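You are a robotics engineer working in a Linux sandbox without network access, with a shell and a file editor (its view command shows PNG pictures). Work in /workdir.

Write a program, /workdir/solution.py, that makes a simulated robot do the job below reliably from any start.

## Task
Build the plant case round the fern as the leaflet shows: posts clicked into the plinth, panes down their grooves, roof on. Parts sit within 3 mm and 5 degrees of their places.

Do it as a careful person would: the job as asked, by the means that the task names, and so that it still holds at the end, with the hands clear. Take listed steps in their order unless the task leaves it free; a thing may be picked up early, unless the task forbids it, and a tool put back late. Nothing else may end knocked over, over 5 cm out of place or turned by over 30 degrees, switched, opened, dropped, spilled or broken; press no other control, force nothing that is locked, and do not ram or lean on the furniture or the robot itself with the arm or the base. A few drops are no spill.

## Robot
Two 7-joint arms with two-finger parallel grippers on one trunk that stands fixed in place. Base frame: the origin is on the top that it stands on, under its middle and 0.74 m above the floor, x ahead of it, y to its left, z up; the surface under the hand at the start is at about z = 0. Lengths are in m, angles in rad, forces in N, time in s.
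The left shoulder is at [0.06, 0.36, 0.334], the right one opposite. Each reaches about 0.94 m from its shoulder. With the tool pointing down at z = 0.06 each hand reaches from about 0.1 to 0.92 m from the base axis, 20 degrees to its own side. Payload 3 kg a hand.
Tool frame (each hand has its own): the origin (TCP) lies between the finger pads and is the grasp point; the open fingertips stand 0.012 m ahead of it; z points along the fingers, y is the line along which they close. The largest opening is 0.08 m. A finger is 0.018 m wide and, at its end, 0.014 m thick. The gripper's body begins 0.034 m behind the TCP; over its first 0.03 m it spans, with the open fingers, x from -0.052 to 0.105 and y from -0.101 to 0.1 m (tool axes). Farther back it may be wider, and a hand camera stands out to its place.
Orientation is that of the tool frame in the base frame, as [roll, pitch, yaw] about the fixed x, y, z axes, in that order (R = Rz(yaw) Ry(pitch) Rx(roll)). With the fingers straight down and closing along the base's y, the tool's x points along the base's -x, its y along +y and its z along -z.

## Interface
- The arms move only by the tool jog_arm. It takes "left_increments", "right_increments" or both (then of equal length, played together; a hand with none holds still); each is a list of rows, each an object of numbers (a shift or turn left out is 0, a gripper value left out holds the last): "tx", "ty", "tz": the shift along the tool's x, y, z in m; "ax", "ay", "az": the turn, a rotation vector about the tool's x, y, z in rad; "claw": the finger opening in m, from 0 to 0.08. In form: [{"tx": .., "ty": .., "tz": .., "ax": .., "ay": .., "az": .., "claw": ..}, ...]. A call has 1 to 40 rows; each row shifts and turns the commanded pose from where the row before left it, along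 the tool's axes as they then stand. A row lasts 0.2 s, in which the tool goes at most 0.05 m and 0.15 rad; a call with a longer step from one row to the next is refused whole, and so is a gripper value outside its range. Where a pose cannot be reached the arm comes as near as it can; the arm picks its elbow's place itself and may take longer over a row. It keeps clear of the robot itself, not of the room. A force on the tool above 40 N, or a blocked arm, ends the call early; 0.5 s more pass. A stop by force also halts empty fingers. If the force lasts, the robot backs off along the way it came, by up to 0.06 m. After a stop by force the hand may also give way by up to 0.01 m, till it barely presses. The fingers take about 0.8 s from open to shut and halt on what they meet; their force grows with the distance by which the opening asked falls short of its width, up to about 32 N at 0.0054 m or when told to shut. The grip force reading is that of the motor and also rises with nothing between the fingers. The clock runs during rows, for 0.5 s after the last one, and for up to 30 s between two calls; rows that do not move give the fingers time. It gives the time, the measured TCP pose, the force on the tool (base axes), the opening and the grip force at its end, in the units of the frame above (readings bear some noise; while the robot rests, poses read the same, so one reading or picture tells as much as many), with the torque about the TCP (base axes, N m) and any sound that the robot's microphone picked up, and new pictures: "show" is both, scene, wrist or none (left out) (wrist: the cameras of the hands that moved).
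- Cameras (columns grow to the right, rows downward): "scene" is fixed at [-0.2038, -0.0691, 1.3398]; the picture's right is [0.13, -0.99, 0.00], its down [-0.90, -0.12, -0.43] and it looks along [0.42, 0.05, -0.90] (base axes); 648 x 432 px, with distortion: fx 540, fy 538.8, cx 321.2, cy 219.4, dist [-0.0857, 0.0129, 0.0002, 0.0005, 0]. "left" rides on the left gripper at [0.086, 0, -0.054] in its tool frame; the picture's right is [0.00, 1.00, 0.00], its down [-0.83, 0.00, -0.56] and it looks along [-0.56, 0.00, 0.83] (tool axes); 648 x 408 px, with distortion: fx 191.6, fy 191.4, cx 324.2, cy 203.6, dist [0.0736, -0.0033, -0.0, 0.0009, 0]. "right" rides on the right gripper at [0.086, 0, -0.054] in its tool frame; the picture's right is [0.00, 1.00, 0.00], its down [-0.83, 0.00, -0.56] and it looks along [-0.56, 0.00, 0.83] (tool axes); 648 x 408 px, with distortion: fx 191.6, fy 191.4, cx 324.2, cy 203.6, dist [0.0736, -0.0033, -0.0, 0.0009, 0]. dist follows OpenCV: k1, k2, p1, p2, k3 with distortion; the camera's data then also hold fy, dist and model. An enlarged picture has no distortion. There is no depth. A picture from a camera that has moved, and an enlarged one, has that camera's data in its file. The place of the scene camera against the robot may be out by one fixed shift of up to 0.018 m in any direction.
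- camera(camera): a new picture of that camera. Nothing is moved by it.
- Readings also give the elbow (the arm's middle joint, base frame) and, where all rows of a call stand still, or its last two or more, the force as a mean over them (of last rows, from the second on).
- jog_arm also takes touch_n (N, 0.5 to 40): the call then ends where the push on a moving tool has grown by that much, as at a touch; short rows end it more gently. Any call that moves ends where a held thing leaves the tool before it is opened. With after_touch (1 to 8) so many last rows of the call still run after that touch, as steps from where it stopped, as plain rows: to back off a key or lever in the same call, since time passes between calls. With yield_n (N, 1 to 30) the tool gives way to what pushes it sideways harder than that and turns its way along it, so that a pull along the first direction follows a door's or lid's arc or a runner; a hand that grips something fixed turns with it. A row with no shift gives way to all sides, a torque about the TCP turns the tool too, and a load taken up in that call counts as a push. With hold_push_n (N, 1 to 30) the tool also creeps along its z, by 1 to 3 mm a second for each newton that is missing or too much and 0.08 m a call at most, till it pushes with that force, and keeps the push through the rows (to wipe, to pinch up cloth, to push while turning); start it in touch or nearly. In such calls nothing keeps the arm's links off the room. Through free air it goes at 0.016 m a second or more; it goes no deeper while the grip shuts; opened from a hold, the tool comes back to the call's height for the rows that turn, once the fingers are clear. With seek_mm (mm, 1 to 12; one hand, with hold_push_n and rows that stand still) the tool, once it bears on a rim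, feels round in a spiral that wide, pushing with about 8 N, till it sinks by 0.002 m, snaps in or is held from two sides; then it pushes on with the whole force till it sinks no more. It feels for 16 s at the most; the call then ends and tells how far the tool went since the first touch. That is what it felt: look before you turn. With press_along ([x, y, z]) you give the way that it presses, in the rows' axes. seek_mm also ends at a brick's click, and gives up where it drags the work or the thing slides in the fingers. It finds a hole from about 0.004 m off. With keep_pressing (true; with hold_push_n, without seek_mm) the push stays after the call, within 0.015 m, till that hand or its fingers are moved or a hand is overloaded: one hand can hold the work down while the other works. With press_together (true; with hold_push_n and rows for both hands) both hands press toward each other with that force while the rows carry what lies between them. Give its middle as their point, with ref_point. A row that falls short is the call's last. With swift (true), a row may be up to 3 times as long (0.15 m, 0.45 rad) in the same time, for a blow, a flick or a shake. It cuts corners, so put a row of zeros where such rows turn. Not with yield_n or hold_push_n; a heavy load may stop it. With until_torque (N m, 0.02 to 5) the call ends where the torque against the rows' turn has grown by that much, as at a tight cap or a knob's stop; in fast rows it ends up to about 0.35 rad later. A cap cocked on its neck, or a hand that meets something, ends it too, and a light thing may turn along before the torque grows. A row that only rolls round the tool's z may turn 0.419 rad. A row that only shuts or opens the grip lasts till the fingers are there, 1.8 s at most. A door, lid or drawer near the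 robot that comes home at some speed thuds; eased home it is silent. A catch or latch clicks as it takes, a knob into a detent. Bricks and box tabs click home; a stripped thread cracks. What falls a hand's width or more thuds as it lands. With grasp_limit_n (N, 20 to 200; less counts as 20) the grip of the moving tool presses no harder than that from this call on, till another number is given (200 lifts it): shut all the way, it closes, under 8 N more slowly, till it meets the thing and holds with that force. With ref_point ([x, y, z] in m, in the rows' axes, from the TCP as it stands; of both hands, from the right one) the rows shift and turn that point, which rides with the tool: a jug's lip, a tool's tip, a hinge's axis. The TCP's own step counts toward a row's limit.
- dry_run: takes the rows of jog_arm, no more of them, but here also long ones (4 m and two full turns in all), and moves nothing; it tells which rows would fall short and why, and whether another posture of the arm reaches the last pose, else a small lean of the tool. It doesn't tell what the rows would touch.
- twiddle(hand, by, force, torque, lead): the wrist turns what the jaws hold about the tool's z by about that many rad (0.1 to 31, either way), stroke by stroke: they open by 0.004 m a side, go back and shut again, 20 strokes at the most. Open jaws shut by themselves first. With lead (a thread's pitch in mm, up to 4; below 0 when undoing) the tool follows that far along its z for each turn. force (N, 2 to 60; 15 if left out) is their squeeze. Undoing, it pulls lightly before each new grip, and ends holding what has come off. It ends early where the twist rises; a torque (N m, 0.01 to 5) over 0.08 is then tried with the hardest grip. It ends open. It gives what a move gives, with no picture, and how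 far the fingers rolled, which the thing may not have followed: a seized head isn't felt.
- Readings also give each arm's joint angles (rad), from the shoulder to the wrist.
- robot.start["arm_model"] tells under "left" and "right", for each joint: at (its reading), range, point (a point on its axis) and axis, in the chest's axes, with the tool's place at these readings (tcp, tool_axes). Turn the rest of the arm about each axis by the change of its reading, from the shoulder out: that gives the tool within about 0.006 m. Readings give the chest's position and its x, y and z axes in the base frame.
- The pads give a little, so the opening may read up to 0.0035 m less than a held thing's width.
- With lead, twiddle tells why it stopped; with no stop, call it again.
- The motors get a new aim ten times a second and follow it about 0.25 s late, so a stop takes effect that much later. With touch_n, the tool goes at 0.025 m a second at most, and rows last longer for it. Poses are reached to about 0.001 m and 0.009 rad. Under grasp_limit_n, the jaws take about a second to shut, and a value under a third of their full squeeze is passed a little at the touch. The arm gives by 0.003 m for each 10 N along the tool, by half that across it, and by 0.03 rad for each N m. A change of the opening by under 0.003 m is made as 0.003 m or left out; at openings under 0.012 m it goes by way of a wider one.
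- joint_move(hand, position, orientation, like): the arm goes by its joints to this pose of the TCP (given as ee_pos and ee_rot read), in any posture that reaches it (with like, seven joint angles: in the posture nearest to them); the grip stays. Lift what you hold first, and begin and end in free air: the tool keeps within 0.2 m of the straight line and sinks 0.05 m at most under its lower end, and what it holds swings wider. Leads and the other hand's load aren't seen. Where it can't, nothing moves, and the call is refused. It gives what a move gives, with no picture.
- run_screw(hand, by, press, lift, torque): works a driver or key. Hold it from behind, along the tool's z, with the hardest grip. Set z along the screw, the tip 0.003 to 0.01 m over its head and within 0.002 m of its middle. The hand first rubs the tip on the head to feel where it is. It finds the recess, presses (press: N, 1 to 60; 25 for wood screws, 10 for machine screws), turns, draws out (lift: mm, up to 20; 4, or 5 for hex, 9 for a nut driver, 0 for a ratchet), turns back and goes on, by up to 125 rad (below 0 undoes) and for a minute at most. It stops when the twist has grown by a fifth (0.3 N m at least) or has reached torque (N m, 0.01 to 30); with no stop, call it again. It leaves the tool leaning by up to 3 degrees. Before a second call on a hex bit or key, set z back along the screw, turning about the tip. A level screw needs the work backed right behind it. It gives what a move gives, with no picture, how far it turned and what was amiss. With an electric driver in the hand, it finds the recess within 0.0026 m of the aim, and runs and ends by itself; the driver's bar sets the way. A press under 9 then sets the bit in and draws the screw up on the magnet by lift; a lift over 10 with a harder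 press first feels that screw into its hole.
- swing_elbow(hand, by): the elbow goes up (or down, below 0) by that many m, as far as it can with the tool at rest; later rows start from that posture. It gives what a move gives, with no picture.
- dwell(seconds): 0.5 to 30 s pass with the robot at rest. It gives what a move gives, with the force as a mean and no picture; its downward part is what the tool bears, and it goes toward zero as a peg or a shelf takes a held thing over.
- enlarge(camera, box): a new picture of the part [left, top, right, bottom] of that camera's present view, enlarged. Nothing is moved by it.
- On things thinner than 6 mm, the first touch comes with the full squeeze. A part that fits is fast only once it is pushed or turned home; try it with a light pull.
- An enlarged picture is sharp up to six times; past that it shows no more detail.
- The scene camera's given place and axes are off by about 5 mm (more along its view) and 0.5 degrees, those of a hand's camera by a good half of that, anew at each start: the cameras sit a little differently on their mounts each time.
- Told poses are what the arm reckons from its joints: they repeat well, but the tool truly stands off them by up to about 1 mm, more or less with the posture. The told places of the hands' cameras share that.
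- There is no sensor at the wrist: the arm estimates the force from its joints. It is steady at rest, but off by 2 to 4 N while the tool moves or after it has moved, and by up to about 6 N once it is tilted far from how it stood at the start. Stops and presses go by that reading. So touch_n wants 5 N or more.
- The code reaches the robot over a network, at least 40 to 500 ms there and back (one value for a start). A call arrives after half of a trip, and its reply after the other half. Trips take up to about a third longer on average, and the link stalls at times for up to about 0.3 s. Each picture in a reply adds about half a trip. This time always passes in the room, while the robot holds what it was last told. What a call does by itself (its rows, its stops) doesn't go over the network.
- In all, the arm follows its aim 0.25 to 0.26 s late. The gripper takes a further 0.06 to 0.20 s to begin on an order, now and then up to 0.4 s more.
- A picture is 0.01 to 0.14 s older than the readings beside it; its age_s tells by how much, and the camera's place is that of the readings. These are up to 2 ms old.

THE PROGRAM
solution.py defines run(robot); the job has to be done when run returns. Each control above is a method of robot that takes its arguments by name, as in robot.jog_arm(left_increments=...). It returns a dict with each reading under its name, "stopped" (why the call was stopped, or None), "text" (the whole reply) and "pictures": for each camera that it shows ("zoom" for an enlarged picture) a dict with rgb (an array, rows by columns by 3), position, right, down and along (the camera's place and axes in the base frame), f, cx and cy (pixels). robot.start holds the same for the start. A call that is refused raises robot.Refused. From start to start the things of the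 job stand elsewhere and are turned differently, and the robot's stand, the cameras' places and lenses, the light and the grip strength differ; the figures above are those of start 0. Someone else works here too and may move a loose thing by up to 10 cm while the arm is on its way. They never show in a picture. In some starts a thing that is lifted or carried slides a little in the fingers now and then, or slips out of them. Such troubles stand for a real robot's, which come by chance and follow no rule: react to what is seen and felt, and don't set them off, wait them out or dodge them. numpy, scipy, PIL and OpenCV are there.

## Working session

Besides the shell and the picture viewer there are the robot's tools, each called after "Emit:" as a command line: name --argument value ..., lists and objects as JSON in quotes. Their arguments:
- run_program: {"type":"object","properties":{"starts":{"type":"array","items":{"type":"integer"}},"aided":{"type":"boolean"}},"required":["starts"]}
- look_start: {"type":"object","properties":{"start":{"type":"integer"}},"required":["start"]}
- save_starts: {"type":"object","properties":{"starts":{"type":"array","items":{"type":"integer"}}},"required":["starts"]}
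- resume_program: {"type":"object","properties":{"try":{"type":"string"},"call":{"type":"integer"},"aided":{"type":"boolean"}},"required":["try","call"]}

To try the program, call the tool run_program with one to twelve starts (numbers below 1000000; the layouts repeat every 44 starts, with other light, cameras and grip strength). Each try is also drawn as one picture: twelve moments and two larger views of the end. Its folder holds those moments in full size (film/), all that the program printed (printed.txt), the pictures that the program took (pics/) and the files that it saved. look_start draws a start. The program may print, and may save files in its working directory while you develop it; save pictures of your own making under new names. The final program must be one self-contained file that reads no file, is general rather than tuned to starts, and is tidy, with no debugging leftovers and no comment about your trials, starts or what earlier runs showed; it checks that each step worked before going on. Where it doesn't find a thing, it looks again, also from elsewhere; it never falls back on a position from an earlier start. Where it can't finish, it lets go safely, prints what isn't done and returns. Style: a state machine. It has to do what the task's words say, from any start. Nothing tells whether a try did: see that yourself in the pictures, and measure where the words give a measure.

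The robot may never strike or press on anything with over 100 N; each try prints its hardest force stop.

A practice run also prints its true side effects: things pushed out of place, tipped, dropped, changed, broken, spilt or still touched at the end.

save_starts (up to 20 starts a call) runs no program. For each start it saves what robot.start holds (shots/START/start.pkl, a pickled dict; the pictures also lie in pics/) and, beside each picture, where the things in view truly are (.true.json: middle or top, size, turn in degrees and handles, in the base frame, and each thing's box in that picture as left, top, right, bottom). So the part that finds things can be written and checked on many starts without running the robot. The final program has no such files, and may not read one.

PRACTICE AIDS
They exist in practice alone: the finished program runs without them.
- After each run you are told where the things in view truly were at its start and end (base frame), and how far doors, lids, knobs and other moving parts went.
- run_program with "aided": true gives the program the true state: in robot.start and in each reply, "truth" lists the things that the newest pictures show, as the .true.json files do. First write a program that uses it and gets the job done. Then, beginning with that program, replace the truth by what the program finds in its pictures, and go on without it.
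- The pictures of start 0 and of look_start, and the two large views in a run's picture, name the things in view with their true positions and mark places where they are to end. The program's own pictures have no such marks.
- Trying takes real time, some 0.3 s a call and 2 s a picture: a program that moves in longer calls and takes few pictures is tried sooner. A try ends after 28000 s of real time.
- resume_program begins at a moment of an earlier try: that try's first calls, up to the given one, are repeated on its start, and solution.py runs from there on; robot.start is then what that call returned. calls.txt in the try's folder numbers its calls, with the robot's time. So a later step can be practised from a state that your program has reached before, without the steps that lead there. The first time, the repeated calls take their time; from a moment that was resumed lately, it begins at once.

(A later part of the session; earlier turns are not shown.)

```bash
cd /workdir && ls && cat build.sh && wc -l dev/*.py
```

```text
__pycache__
bak
build.sh
dev
pics
runs
shots
solution.py
start0
tools
view
#!/bin/bash
# build.sh dev [RUN CALL] -> solution.py with recorder (resuming from a snapshot) ; build.sh final -> tidy
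cd /workdir
if [ "$1" = final ]; then
  cat dev/m0_head.py dev/m1_motion.py dev/m2_vision.py dev/m2b_find.py dev/m3_parts.py dev/m4_job.py | python3 tools/strip.py > solution.py
else
  cat dev/m0_head.py dev/m1_motion.py dev/m2_vision.py dev/m2b_find.py dev/m3_parts.py dev/m4_job.py dev/rec.py > solution.py
  [ -n "$2" ] && echo "RESUME=('$2',$3)" >> solution.py
fi
python3 -m py_compile solution.py && wc -l solution.py
    69 dev/base.py
    35 dev/ex1.py
    27 dev/ex2.py
    57 dev/ex3.py
    26 dev/ex4.py
    43 dev/ex5.py
    59 dev/ex6.py
    42 dev/ex7.py
    32 dev/ex8.py
    42 dev/exjob.py
    23 dev/fake.py
    25 dev/fake2.py
    11 dev/fake3.py
    27 dev/kin0.py
    88 dev/m0_head.py
   355 dev/m1_motion.py
   370 dev/m2_vision.py
   147 dev/m2b_find.py
   253 dev/m3_parts.py
   682 dev/m4_job.py
    95 dev/rec.py
    22 dev/t_all.py
     4 dev/t_aside.py
    24 dev/t_fern.py
    33 dev/t_fern2.py
    20 dev/t_leaf.py
    18 dev/t_model.py
    29 dev/t_pane.py
    11 dev/t_peg.py
    11 dev/t_plan.py
    28 dev/t_post.py
    10 dev/t_ref.py
    26 dev/t_roof.py
    23 dev/t_surv.py
    21 dev/t_surv2.py
    27 dev/t_surv3.py
    15 dev/t_x.py
    19 dev/t_y.py
    51 dev/vt.py
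    24 dev/vt2.py
  2924 total
```

```bash
cd /workdir && cat dev/m4_job.py | head -420
```

```text
# ---------------------------------------------------------------- the job

STATIONS = [((0.34, 0.33, 0.34), 22), ((0.46, 0.25, 0.36), 38), ((0.33, 0.06, 0.34), 15)]     # left hand: place, tilt
NEAR_STATION = ((0.25, 0.2, 0.34), 45)      # sees the bench beside the robot's foot
UNKNOWN = [block(frame([0.36, 0, 0]), (0.2, 0.55), 0.24)]
HOVER = 0.004           # a part is lined up this far over its seat's mouth
TIGHT = -0.004          # the least room for a short move; the balls round the hand are a little generous
FEELS = [(0, 0), (0, 0), (1, 0), (-1, 0), (0, 1), (0, -1), (2, 0), (-2, 0), (1, 1), (-1, -1), (1, -1), (-1, 1)]     # mm
MOST_TROUBLES = 12      # with one part


def leaflet_blocks(x, y, half):
    """Steps that cover the leaflet, which leans back from its foot at x."""
    return [block(frame([x + 0.1 + LEAFLET_SLOPE * low, y, 0]), (0.11, half), low + 0.045) for low in np.arange(0, 0.26, 0.045)]


def corner_blocks(x, y):
    """The two walls, the tall plant and the tools on the left, by the middle of the row of panes in that corner."""
    return [block(frame([x + 0.81, 0, 0]), (0.5, 2), 2), block(frame([0, y - 0.8, 0]), (2, 0.5), 2),
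            block(frame([x + 0.247, y + 0.86, 0]), (0, 0), 0.6, radius=0.125), block(frame([x - 0.1, y + 1.14, 0]), (0.5, 0.3), 0.1)]


class Job:
    """The state machine: each state is a method that returns the next one."""

    def __init__(self, robot):
        self.robot, self.reply = robot, robot.start
        self.arms = [Arm(self, hand) for hand in ("left", "right")]
        self.columns = [arm.chain.column for arm in self.arms]
        self.eyes = {arm: View(robot.start["pictures"][arm.hand], arm) for arm in self.arms}
        self.leaflet, self.corner = leaflet_blocks(0.49, 0, 0.3), corner_blocks(0.355, -0.225)      # the nearest they may be
        self.plinth = None
        self.loose, self.built, self.racks, self.boards, self.calibrated = [], [], [], [], []
        self.arm = self.part = self.grip = None
        self.seating = True
        self.troubles = self.misses = 0
        self.tried = Counter()      # for each arm and grip, what counts against it for the present part
        self.fast = False           # the held part has snapped into its seat, or sticks there
        self.slipped = False        # it has slipped from its grip
        self.surveyed = False       # the plinth has been looked for since the part was taken
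        self.case_views = []        # of the plinth, taken for a part that hides it
        self.random = np.random.default_rng(0)

    def run(self):
        state = self.begin
        while state:
            try:
                state = state()
            except (Trouble, self.robot.Refused) as trouble:
                print("%s: %s" % (state.__name__, trouble))
                self.troubles += 1
                state = self.recover if self.troubles < MOST_TROUBLES else self.give_up

    # ------------------------------------------------------------ helpers

    def call(self, name, **arguments):
        reply = getattr(self.robot, name)(**arguments)
        self.reply = {**self.reply, **reply}
        if "snap" in (reply.get("heard") or "") and self.holds() and self.part.kind is POST:
            self.fast = True
        if "left the tool" in (reply.get("stopped") or ""):
            self.slipped = True
        return reply

    def again(self, why, state):
        """Goes back to a state that needs no new look round, unless that has been done too often."""
        if self.troubles + 1 >= MOST_TROUBLES:
            raise Trouble(why)
        print(why)
        self.troubles += 1
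        return state

    @property
    def room(self):
        return self.leaflet + self.corner + CAMERA_MAST + [BEHIND]

    def other(self, arm):
        return self.arms[arm is self.arms[0]]

    def open_seats(self, kind):
        return [seat for seat in kind.seats if not any(part.seat is seat for part in self.built)]

    def room_built(self, margin=0.0):
        return [one for part in self.built for one in room_taken(part.kind, self.plinth.pose @ part.seat, margin)]

    def obstacles(self, without=None):
        if self.plinth is None:
            return self.room + UNKNOWN
        blocks = self.room + self.racks + [block(self.plinth.pose, PLINTH_HALF, PLINTH_TOP)] + self.room_built()
        return blocks + [one for part in self.loose if part is not without for one in room_taken(part.kind, part.pose)]

    def go(self, arm, posture, blocks):
        """One arm works at a time; the other waits high up."""
        idle = self.other(arm)
        if np.abs(idle.posture - PARKED).max() > 0.15:
            idle.travel(PARKED, blocks)
        arm.travel(posture, blocks)

    def look(self, arm, points=None):
        """A new picture from the hand's camera, enlarged to show the points."""
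        if points is not None:
            eye = self.eyes[arm]
            pixels = eye.pixels(carry(inverse(arm.pose @ inverse(eye.tool) @ eye.camera), points))
            low, high = np.clip(pixels.min(0), 0, eye.size), np.clip(pixels.max(0), 0, eye.size)
            share = max(1 / 6, ((high - low + 16) / eye.size).max())
            if share < 0.85:
                corner = np.clip((low + high - share * eye.size) / 2, 0, (1 - share) * eye.size)
                box = np.r_[corner, corner + share * eye.size].astype(int).tolist()
                return View(self.call("enlarge", camera=arm.hand, box=box)["pictures"]["zoom"], arm)
        return View(self.call("camera", camera=arm.hand)["pictures"][arm.hand], arm)

    def look_aslant(self, shifts, points):
        """A view from the first of these places near by that has room, if any has. The hand comes back."""
        arm, start = self.arm, self.arm.aim
        rooms = np.minimum([arm.room_along([shifted(start, shift)], self.obstacles()) for shift in shifts], 0.02)
        if rooms.max() < 0:
            return []
        arm.move(shifted(start, shifts[rooms.argmax()]), touch_n=12)
        view = self.look(arm, points)
        arm.move(start)
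        return [view]

    def case(self, spread, pose=None):
        """The plinth with what is built on it, as one body that stands level."""
        shape = plinth_shape()
        for part in self.built:
            shape.add(part.shape, part.seat, edges=part.kind is POST)
        pose = self.plinth.pose if pose is None else pose
        return Body(shape, upright(pose[:3, 3], yaw_of(pose)), doubt(spread, 0.0005, 0.15, spread * 500))

    def case_corners(self):
        top = POST_HEIGHT if len(self.built) > 1 else PLINTH_TOP
        return carry(self.plinth.pose, [(*np.multiply(PLINTH_HALF, corner), z) for corner in CORNERS for z in (0, top)])

    def floor_under(self, poses, without):
        """For posts lying at these poses: the height of the one level surface that is under each (or nan), and the room round it."""
        points = np.array([carry(pose, POST.balls) for pose in poses])
        edge = block_distance(points, self.boards) if len(self.boards) == len(BOARD_BEYOND) else 0 * points[..., 0]
        floor = np.where(edge.min(1) > 0.018, 0, np.where(edge.max(1) < -0.008, BOARD, np.nan))
        return floor, block_distance(points, self.obstacles(without) + self.columns).min(1)

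    def bed_down(self, part):
        """Puts right what is known of a lying post without a picture."""
        if part.kind is POST and part.lies:
            (floor,), (room,) = self.floor_under([part.pose], part)
            part.flat = abs(part.middle[2] - 0.009 - floor) < 0.008 and room > 0.008 and abs(part.pose[2, 2]) < 0.14
            part.square_up()

    def holds(self):
        if self.part is None or not self.part.held or self.slipped:
            return False
        return max(0.4 * self.grip.width, self.grip.width - 0.008) < self.arm.opening < self.grip.width + 0.007

    # ------------------------------------------------------------ looking round

    def begin(self):
        for arm in self.arms:
            arm.move(frame([0.43, arm.pose[1, 3], 0.38], arm.aim[:3, :3]), 0.04)
        return self.survey

    def survey(self):
        """Looks over the bench from several places, and finds the plinth and the parts that are still to go in."""
        views, blocks = [], self.room + UNKNOWN
        for arm in self.arms:
            if arm is self.arm and self.holds():
                continue
            for (x, y, z), tilt in STATIONS + [NEAR_STATION] * bool(self.troubles):
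                elsewhere = self.random.uniform(-1, 1, 3) * [0.04, 0.06, 0.01] * bool(self.troubles)
                place = [x, y if arm.hand == "left" else -y, z] + elsewhere
                ways = [[hand_down(place, yaw * DEG, tilt * DEG)] for yaw in (0, -20, 20)]
                self.go(arm, arm.choose(ways, blocks, np.array([0, 1, 1]))[1], blocks)
                views.append(self.look(arm))
        survey = Survey(views)
        if self.plinth is None:
            self.find_leaflet(survey)
        self.find_case(survey)
        if self.holds():
            self.surveyed = True
            return self.carry_over
        if len(self.calibrated) < len(self.arms):
            self.find_parts(survey)
            for arm in self.arms[::-1]:
                if arm not in self.calibrated:
                    self.calibrate(arm)
            survey = Survey(views)
        self.find_parts(survey)
        if any(map(self.missing, KINDS)) and not self.troubles:
            raise Trouble("some part is not to be seen")
        return self.approach

    def find_leaflet(self, survey):
        nearby = [block(frame(), (0.44, 1), 1)] + [block(frame([0, y, 0]), (1, 0.4), 1) for y in (-0.6, 0.6)]
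        score, pose = survey.find(LEAFLET_MARKS, [frame()], taken=nearby)[0]
        if score > 0.6:
            poses = [shifted(pose, EY * y) for y in np.arange(-0.1, 0.1, CELL)]
            pose = max(poses, key=lambda pose: survey.score(LEAFLET_ENDS, pose))
            self.leaflet = leaflet_blocks(pose[0, 3] - 0.005, pose[1, 3], LEAFLET_HALF + 0.02)

    def find_case(self, survey):
        """Finds the plinth by its own marks and those of what stands on it."""
        standing = [part for part in self.built if part.kind in (FERN, POST)]
        marks = np.vstack([PLINTH_MARKS] + [np.c_[carry(part.seat, part.kind.marks[:, :3]), part.kind.marks[:, 3:] * [1, 0.3]]
                                            for part in standing])
        if self.plinth is None:
            poses = [survey.find(marks, turned(frame(), 180, 3))[0][1]]
        else:
            rests = [upright((0, 0, 0), yaw_of(self.plinth.pose) + twist * DEG) for twist in range(-60, 61, 3)]
            poses = [self.plinth.pose, survey.find(marks, rests)[0][1]]
        cases = [self.case(0.003, pose) for pose in poses]
        for case in cases:
            Fit(survey.nearest_views(case.pose[:3, 3]), [case]).run()
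            TRACE('case', case, survey.score(marks, case.pose))
        case = max(cases, key=lambda case: case.support)
        if case.support < 0.15:
            raise Trouble("the plinth is not to be seen")
        self.plinth = Body(plinth_shape(), upright(case.pose[:3, 3] * [1, 1, 0], yaw_of(case.pose)))

    def missing(self, kind):
        return len(self.open_seats(kind)) - sum(part.kind is kind for part in self.loose)

    def find_parts(self, survey):
        """Colours tell where a part may be, and its edges whether it is there. Fallen parts are sought last."""
        self.built = [part for part in self.built
                      if part.kind is not FERN or survey.score(FERN.marks, self.plinth.pose @ part.seat) > 0.15]
        self.loose, taken = [], self.room_built(0.004) + self.leaflet[:1]
        for fallen, kinds in product((False, True), ([ROOF], [POST], PANES, [FERN])):
            ranked = []
            for kind in filter(self.missing, kinds):
                count = self.missing(kind) + 2 * len(kinds) + 7 * fallen
                for score, pose in survey.find(kind.marks, kind.falls if fallen else kind.rests, count, taken):
                    if score > 0.4:
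                        part = Part(kind, pose)
                        part.locate(survey.nearest_views(part.middle), part.guesses(), scales=(0.8,))
                        TRACE('found', score, part)
                        ranked.append((score * part.support, part))
            for merit, part in sorted(ranked, key=lambda pair: -pair[0]):
                overlap = (block_distance(carry(part.pose, part.kind.balls), taken) < 0.004).mean()
                least = part.kind.least_merit * (0.7 if fallen and self.arm else 1)
                if self.missing(part.kind) and merit > least and (part.kind is ROOF or overlap < 0.1):
                    self.loose.append(part)
                    taken = taken + room_taken(part.kind, part.pose, 0.004)
        if not self.built:
            self.racks = [block(part.pose, *RACKS[part.kind]) for part in self.loose if part.kind in RACKS]
            rows = {beyond: [part for part in self.loose if part.kind in kinds] for kinds, beyond in BOARD_BEYOND.items()}
            self.boards = [board_under(row, beyond) for beyond, row in rows.items() if len(row) > 2]
            if len(rows[BOARD_BEYOND[PANES]]) > 2:
                self.corner = corner_blocks(*np.median([part.middle[:2] for part in rows[BOARD_BEYOND[PANES]]], 0))
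        for part in self.loose:
            self.bed_down(part)

    def calibrate(self, arm):
        """Rolls the hand over the plinth: the three views tell how the camera truly sits on it."""
        above = self.plinth.pose[:3, 3] + UP * 0.15
        ways = [[hand_down(above, (middle + roll) * DEG) for roll in (110, 0, -110)] for middle in range(-60, 61, 30)]
        self.go(arm, arm.choose(ways, self.obstacles())[1], self.obstacles())
        views = [self.look(arm, self.case_corners())]
        for _ in range(2):
            arm.move(arm.aim @ upright((0, 0, 0), -110 * DEG))
            views.append(self.look(arm, self.case_corners()))
        for spread in (0.005, 0.002):
            case = self.case(spread)
            arm.mount = arm.mount @ Fit(views, [case], mount_doubt=MOUNT_UNKNOWN * spread / 0.005).run().mount_change
            self.plinth.pose = case.pose
        TRACE('calibrated', arm.hand, case, arm.mount)
        if case.support < 0.3:
            arm.mount = np.eye(4)
            raise Trouble("the plinth is not where it was seen")
        self.calibrated.append(arm)

    # ------------------------------------------------------------ taking a part

    def asides(self, kind):
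        """Where a part may be laid for a new grip: the fern on the plinth, a post on a free piece of the bench."""
        if kind is FERN:
            return [self.plinth.pose @ upright((0.062 * a, -0.048 * b, PLINTH_TOP + 0.0275), b * 90 * DEG) @ frame(rotation=LYING)
                    for a, b in CORNERS]
        poses = [upright((x, y, 0.009), yaw * DEG) @ frame([-POST_HEIGHT / 2, 0, 0], LYING)
                 for x, y, yaw in product(np.arange(0.14, 0.48, 0.03), np.arange(-0.45, 0.46, 0.03), range(0, 360, 45))]
        floor, room = self.floor_under(poses, self.part)
        free = [shifted(poses[k], UP * floor[k]) for k in self.random.permutation(len(poses)) if floor[k] >= 0 and room[k] > 0.035]
        blocks = self.obstacles(self.part) + self.columns + [ROUND_MAST]
        return list(islice((pose for pose in free if Part(kind, pose).has_room_for(FLAT_GRIP, blocks)), 24))

    def plan(self, kind, parts, grips, targets, rise):
        """The cheapest arm, part, grip and way with which one of the parts gets to one of the targets."""
        for how in (dict(tries=16), dict(tries=64, room=-0.001)):
            least, best = np.inf, None
            for grip, arm in product(grips, self.arms):
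                cost = grip.cost + self.tried[arm, grip]
                if cost < least and any(part.has_room_for(grip, self.obstacles(part) + self.columns) for part in parts):
                    cost += best_way(arm, kind, grip.pose, targets, self.obstacles(parts[0]), rise, near=HOME, **how).cost
                    for part in parts:
                        if cost < least:
                            way = best_way(arm, kind, grip.open_pose, [part.pose], self.obstacles(part), **how)
                            if cost + way.cost < least:
                                least, best = cost + way.cost, (arm, part, grip, way)
            if best:
                TRACE('plan', kind.name, best[0].hand, least, best[2].pose)
                return best
        return None

    def plan_seating(self, kind, parts):
        return self.plan(kind, parts, kind.grips, [self.plinth.pose @ seat for seat in self.open_seats(kind)], kind.rise)

    def plan_taking(self, kind, parts):
        """A plan to seat one of the parts or, failing that, to lay one aside."""
        plan = self.plan_seating(kind, [part for part in parts if part.flat or not (kind is POST and part.lies)])
        self.seating = plan is not None
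        return plan or parts and kind.spare_grips and self.plan(kind, parts, kind.spare_grips, self.asides(kind), LIFT)

    def approach(self):
        """Brings the hand up to the next part; one that lies, or is astray on the plinth, comes first if it can."""
        kind = next((kind for kind in KINDS if self.open_seats(kind)), None)
        if kind is None:
            return self.finish
        parts = [part for part in self.loose if part.kind is kind]
        if not parts:
            raise Trouble("no %s is to be seen" % kind.name)
        astray = [part for part in parts if part.lies or np.linalg.norm((part.pose - self.plinth.pose)[:2, 3]) < 0.125]
        plan = self.plan_taking(kind, astray) or self.plan_taking(kind, [part for part in parts if part not in astray])
        if not plan:
            self.tried.clear()
            self.part = next((part for part in parts if part.lies), None)
            if self.part:
                return self.push
            raise Trouble("no arm can take the %s" % kind.name)
        self.arm, self.part, self.grip, way = plan
        self.part.pose = way.pose
        self.tried[self.arm, self.grip] += 1.5
        self.arm.grip(kind.opening)
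        try:
            self.go(self.arm, way.posture, self.obstacles())
        except NoWay as trouble:
            self.tried[self.arm, self.grip] = np.inf
            return self.again(str(trouble), self.approach)
        return self.sight

    def pushes(self, part, blocks):
        """Ways, backwards, in which the shut fingers push a lying part, and nothing else, to where a grip has room."""
        balls, own = carry(part.pose, part.kind.balls), room_taken(part.kind, part.pose)
        least = [min(block_distance(balls, [one]).min(), 0.012) - 0.008 for one in blocks]
        for heading, length in product(range(0, 360, 20), (0.06, 0.1, 0.14)):
            way, across = turn(UP * heading * DEG).T[:2]
            swept = balls + np.linspace(0, length, 9)[:, None, None] * way
            moved = Part(part.kind, shifted(part.pose, length * way))
            if (any(block_distance(swept, [one]).min() < room for one, room in zip(blocks, least))
                    or not any(moved.has_room_for(grip, blocks) for grip in part.kind.spare_grips[:6])):
                continue
            for share in (0, -0.4, 0.4):
                line = part.middle + share * np.ptp(balls @ across) * across - np.arange(0, 0.15, 0.002)[:, None] * way
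                touch = line[block_distance(line, own) < 0.009][-1] + UP * 0.012
                for yaw, tilt in product(range(0, 360, 30), (0, 25, -25, 50, -50)):
                    start = hand_down(touch - 0.009 * way, yaw * DEG, tilt * DEG)
                    end = shifted(start, (length + 0.009) * way)
                    if hand_fits(start, 0, blocks + own) and hand_fits(end, 0, blocks):
                        yield [shifted(end, UP * 0.07), end, start, shifted(start, UP * 0.07)]

    def push(self):
        """Pushes a lying part out of a place in which no grip has room."""
        part, boards = self.part, [board[:6] + [0, BOARD] for board in self.boards]
        ways = list(self.pushes(part, self.obstacles(part) + self.columns + boards))
        ways = [ways[k] for k in self.random.permutation(len(ways))[:60]]
        choices = [(arm, *arm.postures(ways, self.obstacles(part), 0.0, room=-0.001)) for arm in self.arms if ways]
        if not any(np.isfinite(costs).any() for _, costs, _ in choices):
            raise Trouble("no arm can take the %s" % part.kind.name)
        self.arm, costs, postures = min(choices, key=lambda choice: choice[1].min())
        _, end, start, _ = ways[costs.argmin()]
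        self.arm.grip(0.0)
        self.go(self.arm, postures[costs.argmin()], self.obstacles())
        if self.arm.move(start, 0.01, touch_n=6):
            self.arm.move(end, 0.005, touch_n=8)
            self.arm.move(shifted(self.arm.aim, 0.01 * unit((start - end)[:3, 3]) + UP * 0.01))
        self.part = None
        raise Trouble("the %s lay too tight for a grip" % part.kind.name)

    def sight(self):
        """Measures the part from close by, till the hand stands right before it."""
        arm, part, kind = self.arm, self.part, self.part.kind
        others = [other for other in self.loose if other is not part]
        sides = [arm.aim[:3, :3] @ [0, side * 0.05, -0.02] for side in (-1, 1)]
        aslant = self.look_aslant(sides, part.surroundings) if kind in PANES or part.lies else []
        for attempt in range(4):
            views = aslant + [self.look(arm, part.surroundings)]
            part.locate(views, [part.pose] if attempt else part.guesses(), others)
            self.bed_down(part)
            TRACE('sight', part)
            if part.support < (0.24 if kind is POST and part.lies else 0.3):
                raise Trouble("the %s is not where it was seen" % kind.name)
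            tool = part.pose @ self.grip.open_pose
            distance, angle = gap(arm.pose, standoff(tool))
            if angle > 45 * DEG or arm.room_along([standoff(tool), tool], self.obstacles(part)) < TIGHT:
                return self.again("the %s has to be taken in another way" % kind.name, self.approach)
            if not arm.move(standoff(tool), touch_n=10):
                raise Trouble("the hand met something before the %s" % kind.name)
            if distance < 0.006 and angle < 6 * DEG:
                break
        return self.take

    def take(self):
        """Closes the fingers on the part and lifts it, unless it stands in a seat already."""
        arm, part, kind = self.arm, self.part, self.part.kind
        tool = part.pose @ self.grip.open_pose
        if not any(arm.move(tool, 0.01, touch_n=8) for _ in range(2)):
            if self.seating or gap(arm.pose, tool)[0] > 0.01:       # a shallow grip will do for laying it aside
                raise Trouble("the hand met something at the %s" % kind.name)
            arm.lift(0.001)
        if abs(arm.grip(0.0, self.grip.squeeze) - self.grip.width) > min(0.003, 0.6 * self.grip.width):
            raise Trouble("the fingers did not close on the %s" % kind.name)
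        self.loose.remove(part)
        part.origin, part.held, self.misses = part.pose, True, 0
        self.fast = self.slipped = self.surveyed = False
        part.pose = part.taken = shifted(inverse(self.grip.pose), (inverse(arm.aim) @ tool)[:3, 3])
        part.play = np.multiply(self.grip.play or kind.play, [0.001] * 3 + [DEG] * 3)
        arm.load = np.c_[carry(part.pose, kind.balls), np.full(len(kind.balls), BALL)]
        for part.seat in self.open_seats(kind):
            if kind is POST and gap(self.over_seat(0), part.origin)[0] < 0.005:
                return self.click
        if not arm.lift(LIFT, 0.0125) or not self.holds():
```

```bash
cd /workdir && cat dev/m4_job.py | tail -n +421
```

```text
            raise Trouble("the %s did not come up" % kind.name)
        return self.carry_over

    def way_down(self, pose):
        return best_way(self.arm, self.part.kind, inverse(self.part.pose), [pose], self.obstacles(), LIFT, tries=48)

    def put_down(self, way):
        """Sets the held part down by touch, and lets go of it."""
        arm, part = self.arm, self.part
        if np.isinf(way.cost):
            raise Trouble("there is no place to put the %s down" % part.kind.name)
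        self.go(arm, way.posture, self.obstacles())
        arm.lift(0.02 - LIFT, 0.005, touch_n=10)
        arm.lift((way.pose - arm.pose @ part.pose)[2, 3] - 0.012, 0.004, touch_n=5)
        self.let_go()
        self.loose.append(part)
        self.bed_down(part)

    def lay_aside(self):
        """Lays the part down in such a way that it can be taken anew with a better grip."""
        kind = self.part.kind
        self.tried.clear()
        ways = {Part(kind, pose): self.way_down(pose) for pose in self.asides(kind)}
        places = sorted((place for place in ways if np.isfinite(ways[place].cost)), key=lambda place: ways[place].cost)
        plan = places and self.plan_seating(kind, places)
        if not plan:
            return self.again("there is no place to lay the %s aside" % kind.name, self.lay_aside)
        self.put_down(ways[plan[1]])
        return self.again("the %s is laid aside for a new grip" % kind.name, self.approach)

    # ------------------------------------------------------------ seating a part

    def carry_over(self):
        """Carries the part to above a seat, and sees how it now sits in the hand. The far seats come first."""
        if not self.seating:
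            return self.lay_aside
        arm, part, kind, seats = self.arm, self.part, self.part.kind, self.open_seats(self.part.kind)
        poses = [self.plinth.pose @ seat for seat in seats]
        nearness = [-3 * np.linalg.norm(pose[:2, 3] - arm.chain.points[0, :2]) for pose in poses]
        way = best_way(arm, kind, inverse(part.pose), poses, self.obstacles(), kind.rise, nearness, tries=64, room=-0.001)
        if np.isinf(way.cost):
            raise Trouble("the %s cannot be brought to a seat" % kind.name)
        part.seat = seats[way.index]
        self.go(arm, way.posture, self.obstacles())
        behind = [UP * rise - 0.09 * arm.ahead for rise in (0, 0.06, 0.12)]
        self.case_views = self.look_aslant(behind, self.case_corners()) if kind is FERN else []     # it hides the plinth
        self.measure_both(0.003, closely=False)
        return self.line_up

    def measure_both(self, spread, closely=True):
        """Measures the case and the held part in the same pictures."""
        arm, part, kind = self.arm, self.part, self.part.kind
        if not self.holds():
            raise Trouble("the %s is no longer in the hand" % kind.name)
        views = [self.look(arm, np.vstack([self.case_corners(), carry(arm.pose @ part.pose, kind.corners)]))]
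        part.locate_in_hand(views[0])
        if closely and kind not in (FERN, ROOF):
            ends = [(side * kind.size[0], 0, 0) for side in (-1, 1)]
            ends = np.array([carry(pose, ends) for pose in (self.over_seat(kind.depth), arm.pose @ part.pose)])
            near = ends[:, np.argmax(ends[0] @ arm.pose[:3, 0])]
            views.append(self.look(arm, np.vstack([near + 0.015 * way for way in np.vstack([np.eye(3), -np.eye(3)])])))
        case = self.plinth
        for scale in (1, 0.4):
            case = self.case(spread * scale, case.pose)
            part.doubt = part.play * scale * (0.6 if kind.slips else 0.6 + 0.4 * min(self.misses, 5))
            FIT(Fit(self.case_views + views, [case, part]).run())
        arm.load[:, :3] = carry(part.pose, kind.balls)
        TRACE('both', case, part)
        if case.support > (0.28 if closely else 0.2):
            self.plinth.pose = case.pose
        elif case.seen > 5 and not self.surveyed:
            raise Trouble("the case is not where it was seen")

    def over_seat(self, height):
        """The pose of the held part at this height over its seat."""
        seat = shifted(self.plinth.pose @ self.part.seat, UP * height)
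        return nearest_turn(self.part.kind, seat, self.arm.pose @ self.part.pose)

    def height(self):
        """How far the held part is from sitting home."""
        return (self.arm.pose @ self.part.pose - self.over_seat(0))[2, 3]

    def vantage(self):
        """The pose near the seat's mouth in which the held part is measured against it."""
        back, above = self.part.kind.vantage
        return shifted(self.over_seat(self.part.kind.depth + above), -back * self.arm.ahead)

    def line_up(self):
        """Brings the part near its seat's mouth, by sight."""
        arm, part = self.arm, self.part
        for _ in range(4):
            if arm.room_along([self.vantage() @ inverse(part.pose)], self.obstacles(), NO_LOAD) < TIGHT:
                raise Trouble("there is no room to line the %s up" % part.kind.name)
            if not arm.steer(part.pose, self.vantage()):
                return self.after_touch()
            self.measure_both(0.001)
            distance, angle = gap(arm.pose @ part.pose, self.vantage())
            if distance < 0.003 and angle < 1.2 * DEG:
                break
        return self.enter

    def after_touch(self):
        """A post that touches early may have slid down in the fingers and be in its socket all the same."""
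        may_be_in = self.part.kind is POST and self.height() < POST.depth + MOST_SLIDE
        return self.click if may_be_in else self.back_out

    def enter(self):
        """Feels whether the part goes into its seat's mouth; after a miss it is tried a little to one side."""
        arm, part, kind = self.arm, self.part, self.part.kind
        aside = 0.001 * np.array(FEELS[self.misses % len(FEELS)]) @ [arm.ahead, np.cross(UP, arm.ahead)]
        target = shifted(self.over_seat(kind.depth + HOVER), aside)
        if not arm.steer(part.pose, target):
            return self.after_touch()
        arm.settle(part.pose, target)
        TRACE('hover', part, (arm.pose @ part.pose - target)[:3, 3] * 1000)
        arm.lift(max(kind.depth - 0.01, -0.004) - self.height(), 0.002, touch_n=6)
        TRACE('entered', kind.depth - self.height())
        if not self.holds():
            return self.release
        if kind is POST:
            on_rim = self.height() > kind.depth - 0.0035 and self.misses % 3 != 2
            return self.back_out if on_rim else self.click
        if kind in PANES:
            part.locate_in_hand(self.look(arm, carry(arm.pose @ part.pose, kind.corners)))
            TRACE('in mouth', part)
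            if gap(arm.pose @ part.pose, self.over_seat(0))[1] > 2.5 * DEG:
                return self.back_out
        return self.lower if self.height() < kind.depth - 0.0035 else self.back_out

    def lower(self):
        """Lets the part down till it bears on its seat. Rubbing on the way may pass for a touch, so it pushes on."""
        arm, kind = self.arm, self.part.kind
        for _ in range(4):
            if self.height() > 0.008 and self.holds():
                arm.lift(0.005 - self.height(), 0.005, touch_n=12)
        for _ in range(2):
            if self.height() > 0.002 and self.holds():
                arm.lift(-min(self.height(), 0.01) - 0.004, 0.002, touch_n=7)
        TRACE('lowered', self.height())
        home = self.height() < (0.03 if kind in PANES else kind.depth / 2)
        return self.release if home or not self.holds() else self.back_out

    def click(self):
        """Presses the post till it snaps in. If it does not, the height at which it stands tells how far it has slid."""
        arm, part = self.arm, self.part
        for force in (18, 26, 32):
            if self.fast or not self.holds():
                return self.release
            if arm.lift(-0.016, 0.002, touch_n=force):
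                return self.back_out
        TRACE('pressed', self.height())
        if self.height() > POST.depth + 0.003:
            part.pose = part.taken = part.taken @ frame(UP * (POST.depth - self.height()))
        return self.back_out

    def draw_up(self, height):
        """Lifts the held part with a light pull, and tells whether it came. The first stop may be a false one."""
        goal = shifted(self.arm.aim, UP * height)
        return any(self.arm.move(goal, height / 8, touch_n=force) for force in (6, 8))

    def back_out(self):
        """Draws the part up for a new try. One that is fast is let go and looked at; so is the fern, which hides its foot."""
        kind = self.part.kind
        self.misses += 1
        if self.fast or (kind is FERN and self.misses > 2):
            return self.release
        rise = max(0.004, kind.depth + kind.vantage[1] - 0.005 - self.height())
        self.fast = not (self.draw_up(0.008) and self.draw_up(rise))
        if self.fast:
            return self.release
        if self.misses % 6 == 0:
            raise Trouble("the %s does not go in" % kind.name)
        return self.line_up

    def let_go(self):
        arm, part = self.arm, self.part
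        part.pose, part.held, arm.load = arm.pose @ part.pose, False, NO_LOAD
        arm.grip(part.kind.opening)
        arm.move(standoff(arm.aim), 0.02)

    def release(self):
        self.let_go()
        return self.check

    def check(self):
        """Looks whether the part sits in its seat."""
        arm, part, kind = self.arm, self.part, self.part.kind
        part.pose = nearest_turn(kind, self.plinth.pose @ part.seat, part.pose)
        views = [self.look(arm, np.vstack([self.case_corners(), carry(part.pose, kind.corners)])),
                 self.look(arm, carry(part.pose, kind.corners))]
        for scale in (1, 0.4):
            case = self.case(0.002 * scale)
            part.doubt = scale * doubt(0.001, 0.002, 1 if kind in (FERN, ROOF) else 0.4, 0 if kind is FERN else 0.7)
            FIT(Fit(views, [case, part]).run())
            self.plinth.pose = case.pose
        seat = nearest_turn(kind, case.pose @ part.seat, part.pose)
        distance, angle = gap(part.pose, seat)
        TRACE('check', case, part, inverse(seat) @ part.pose)
        self.part = None
        if part.support < 0.3:
            raise Trouble("the %s is not to be seen in its seat" % kind.name)
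        if self.fast if kind is POST else distance < 0.003 and angle < 2.5 * DEG:
            self.built.append(part)
            self.tried.clear()
            self.troubles = 0
            return self.approach
        self.loose.append(part)
        return self.again("the %s does not sit well" % kind.name, self.approach)

    # ------------------------------------------------------------ trouble and the end

    def rise_or_sink(self, heights, step, touch):
        """Moves the hand up or down by the first of the heights for which it has room."""
        arm, blocks = self.arm, self.obstacles(self.part)
        room = min(0.0, arm.room_along([arm.pose], blocks, NO_LOAD)) + TIGHT
        for height in heights:
            if arm.room_along([shifted(arm.pose, UP * height)], blocks, NO_LOAD) > room:
                return arm.lift(height, step, touch_n=touch)

    def get_clear(self):
        """Eases down what has slipped and still hangs in the fingers, opens them, and draws the hand up."""
        arm, part = self.arm, self.part
        if part and not self.holds():
            if part.held and arm.opening > 0.6 * self.grip.width:
                self.rise_or_sink((-0.16, -0.12, -0.08, -0.06, -0.04, -0.02), 0.005, 5)
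            part.held, arm.load = False, NO_LOAD
            arm.grip(max(arm.opening, part.kind.opening))
        left = 0.34 - arm.pose[2, 3]
        self.rise_or_sink([height for height in (left, 0.1, 0.05) if 0 < height <= left], 0.02, 12)

    def recover(self):
        if self.holds() and self.fast:
            return self.release
        if self.arm:
            self.get_clear()
            if self.arm.pose[2, 3] < 0.3:
                self.arm.travel(PARKED, self.obstacles())
        return self.survey

    def give_up(self):
        """Puts a held part back where it was taken from, and draws the hands away."""
        print("not done:", ", ".join(kind.name for kind in KINDS for _ in self.open_seats(kind)))
        if self.arm:
            with suppress(Trouble, self.robot.Refused):
                if self.holds() and self.fast:
                    self.let_go()
                self.get_clear()
                if self.holds():
                    self.put_down(self.way_down(self.part.origin))
            with suppress(Trouble, self.robot.Refused):
                if self.holds():
                    self.arm.lift(-self.arm.pose[2, 3], 0.01, touch_n=8)
                    self.let_go()
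                self.arm.travel(PARKED, self.obstacles())

    def finish(self):
        self.arm.travel(PARKED, self.obstacles())
        print("the case is built")


def run(robot):
    Job(robot).run()
```

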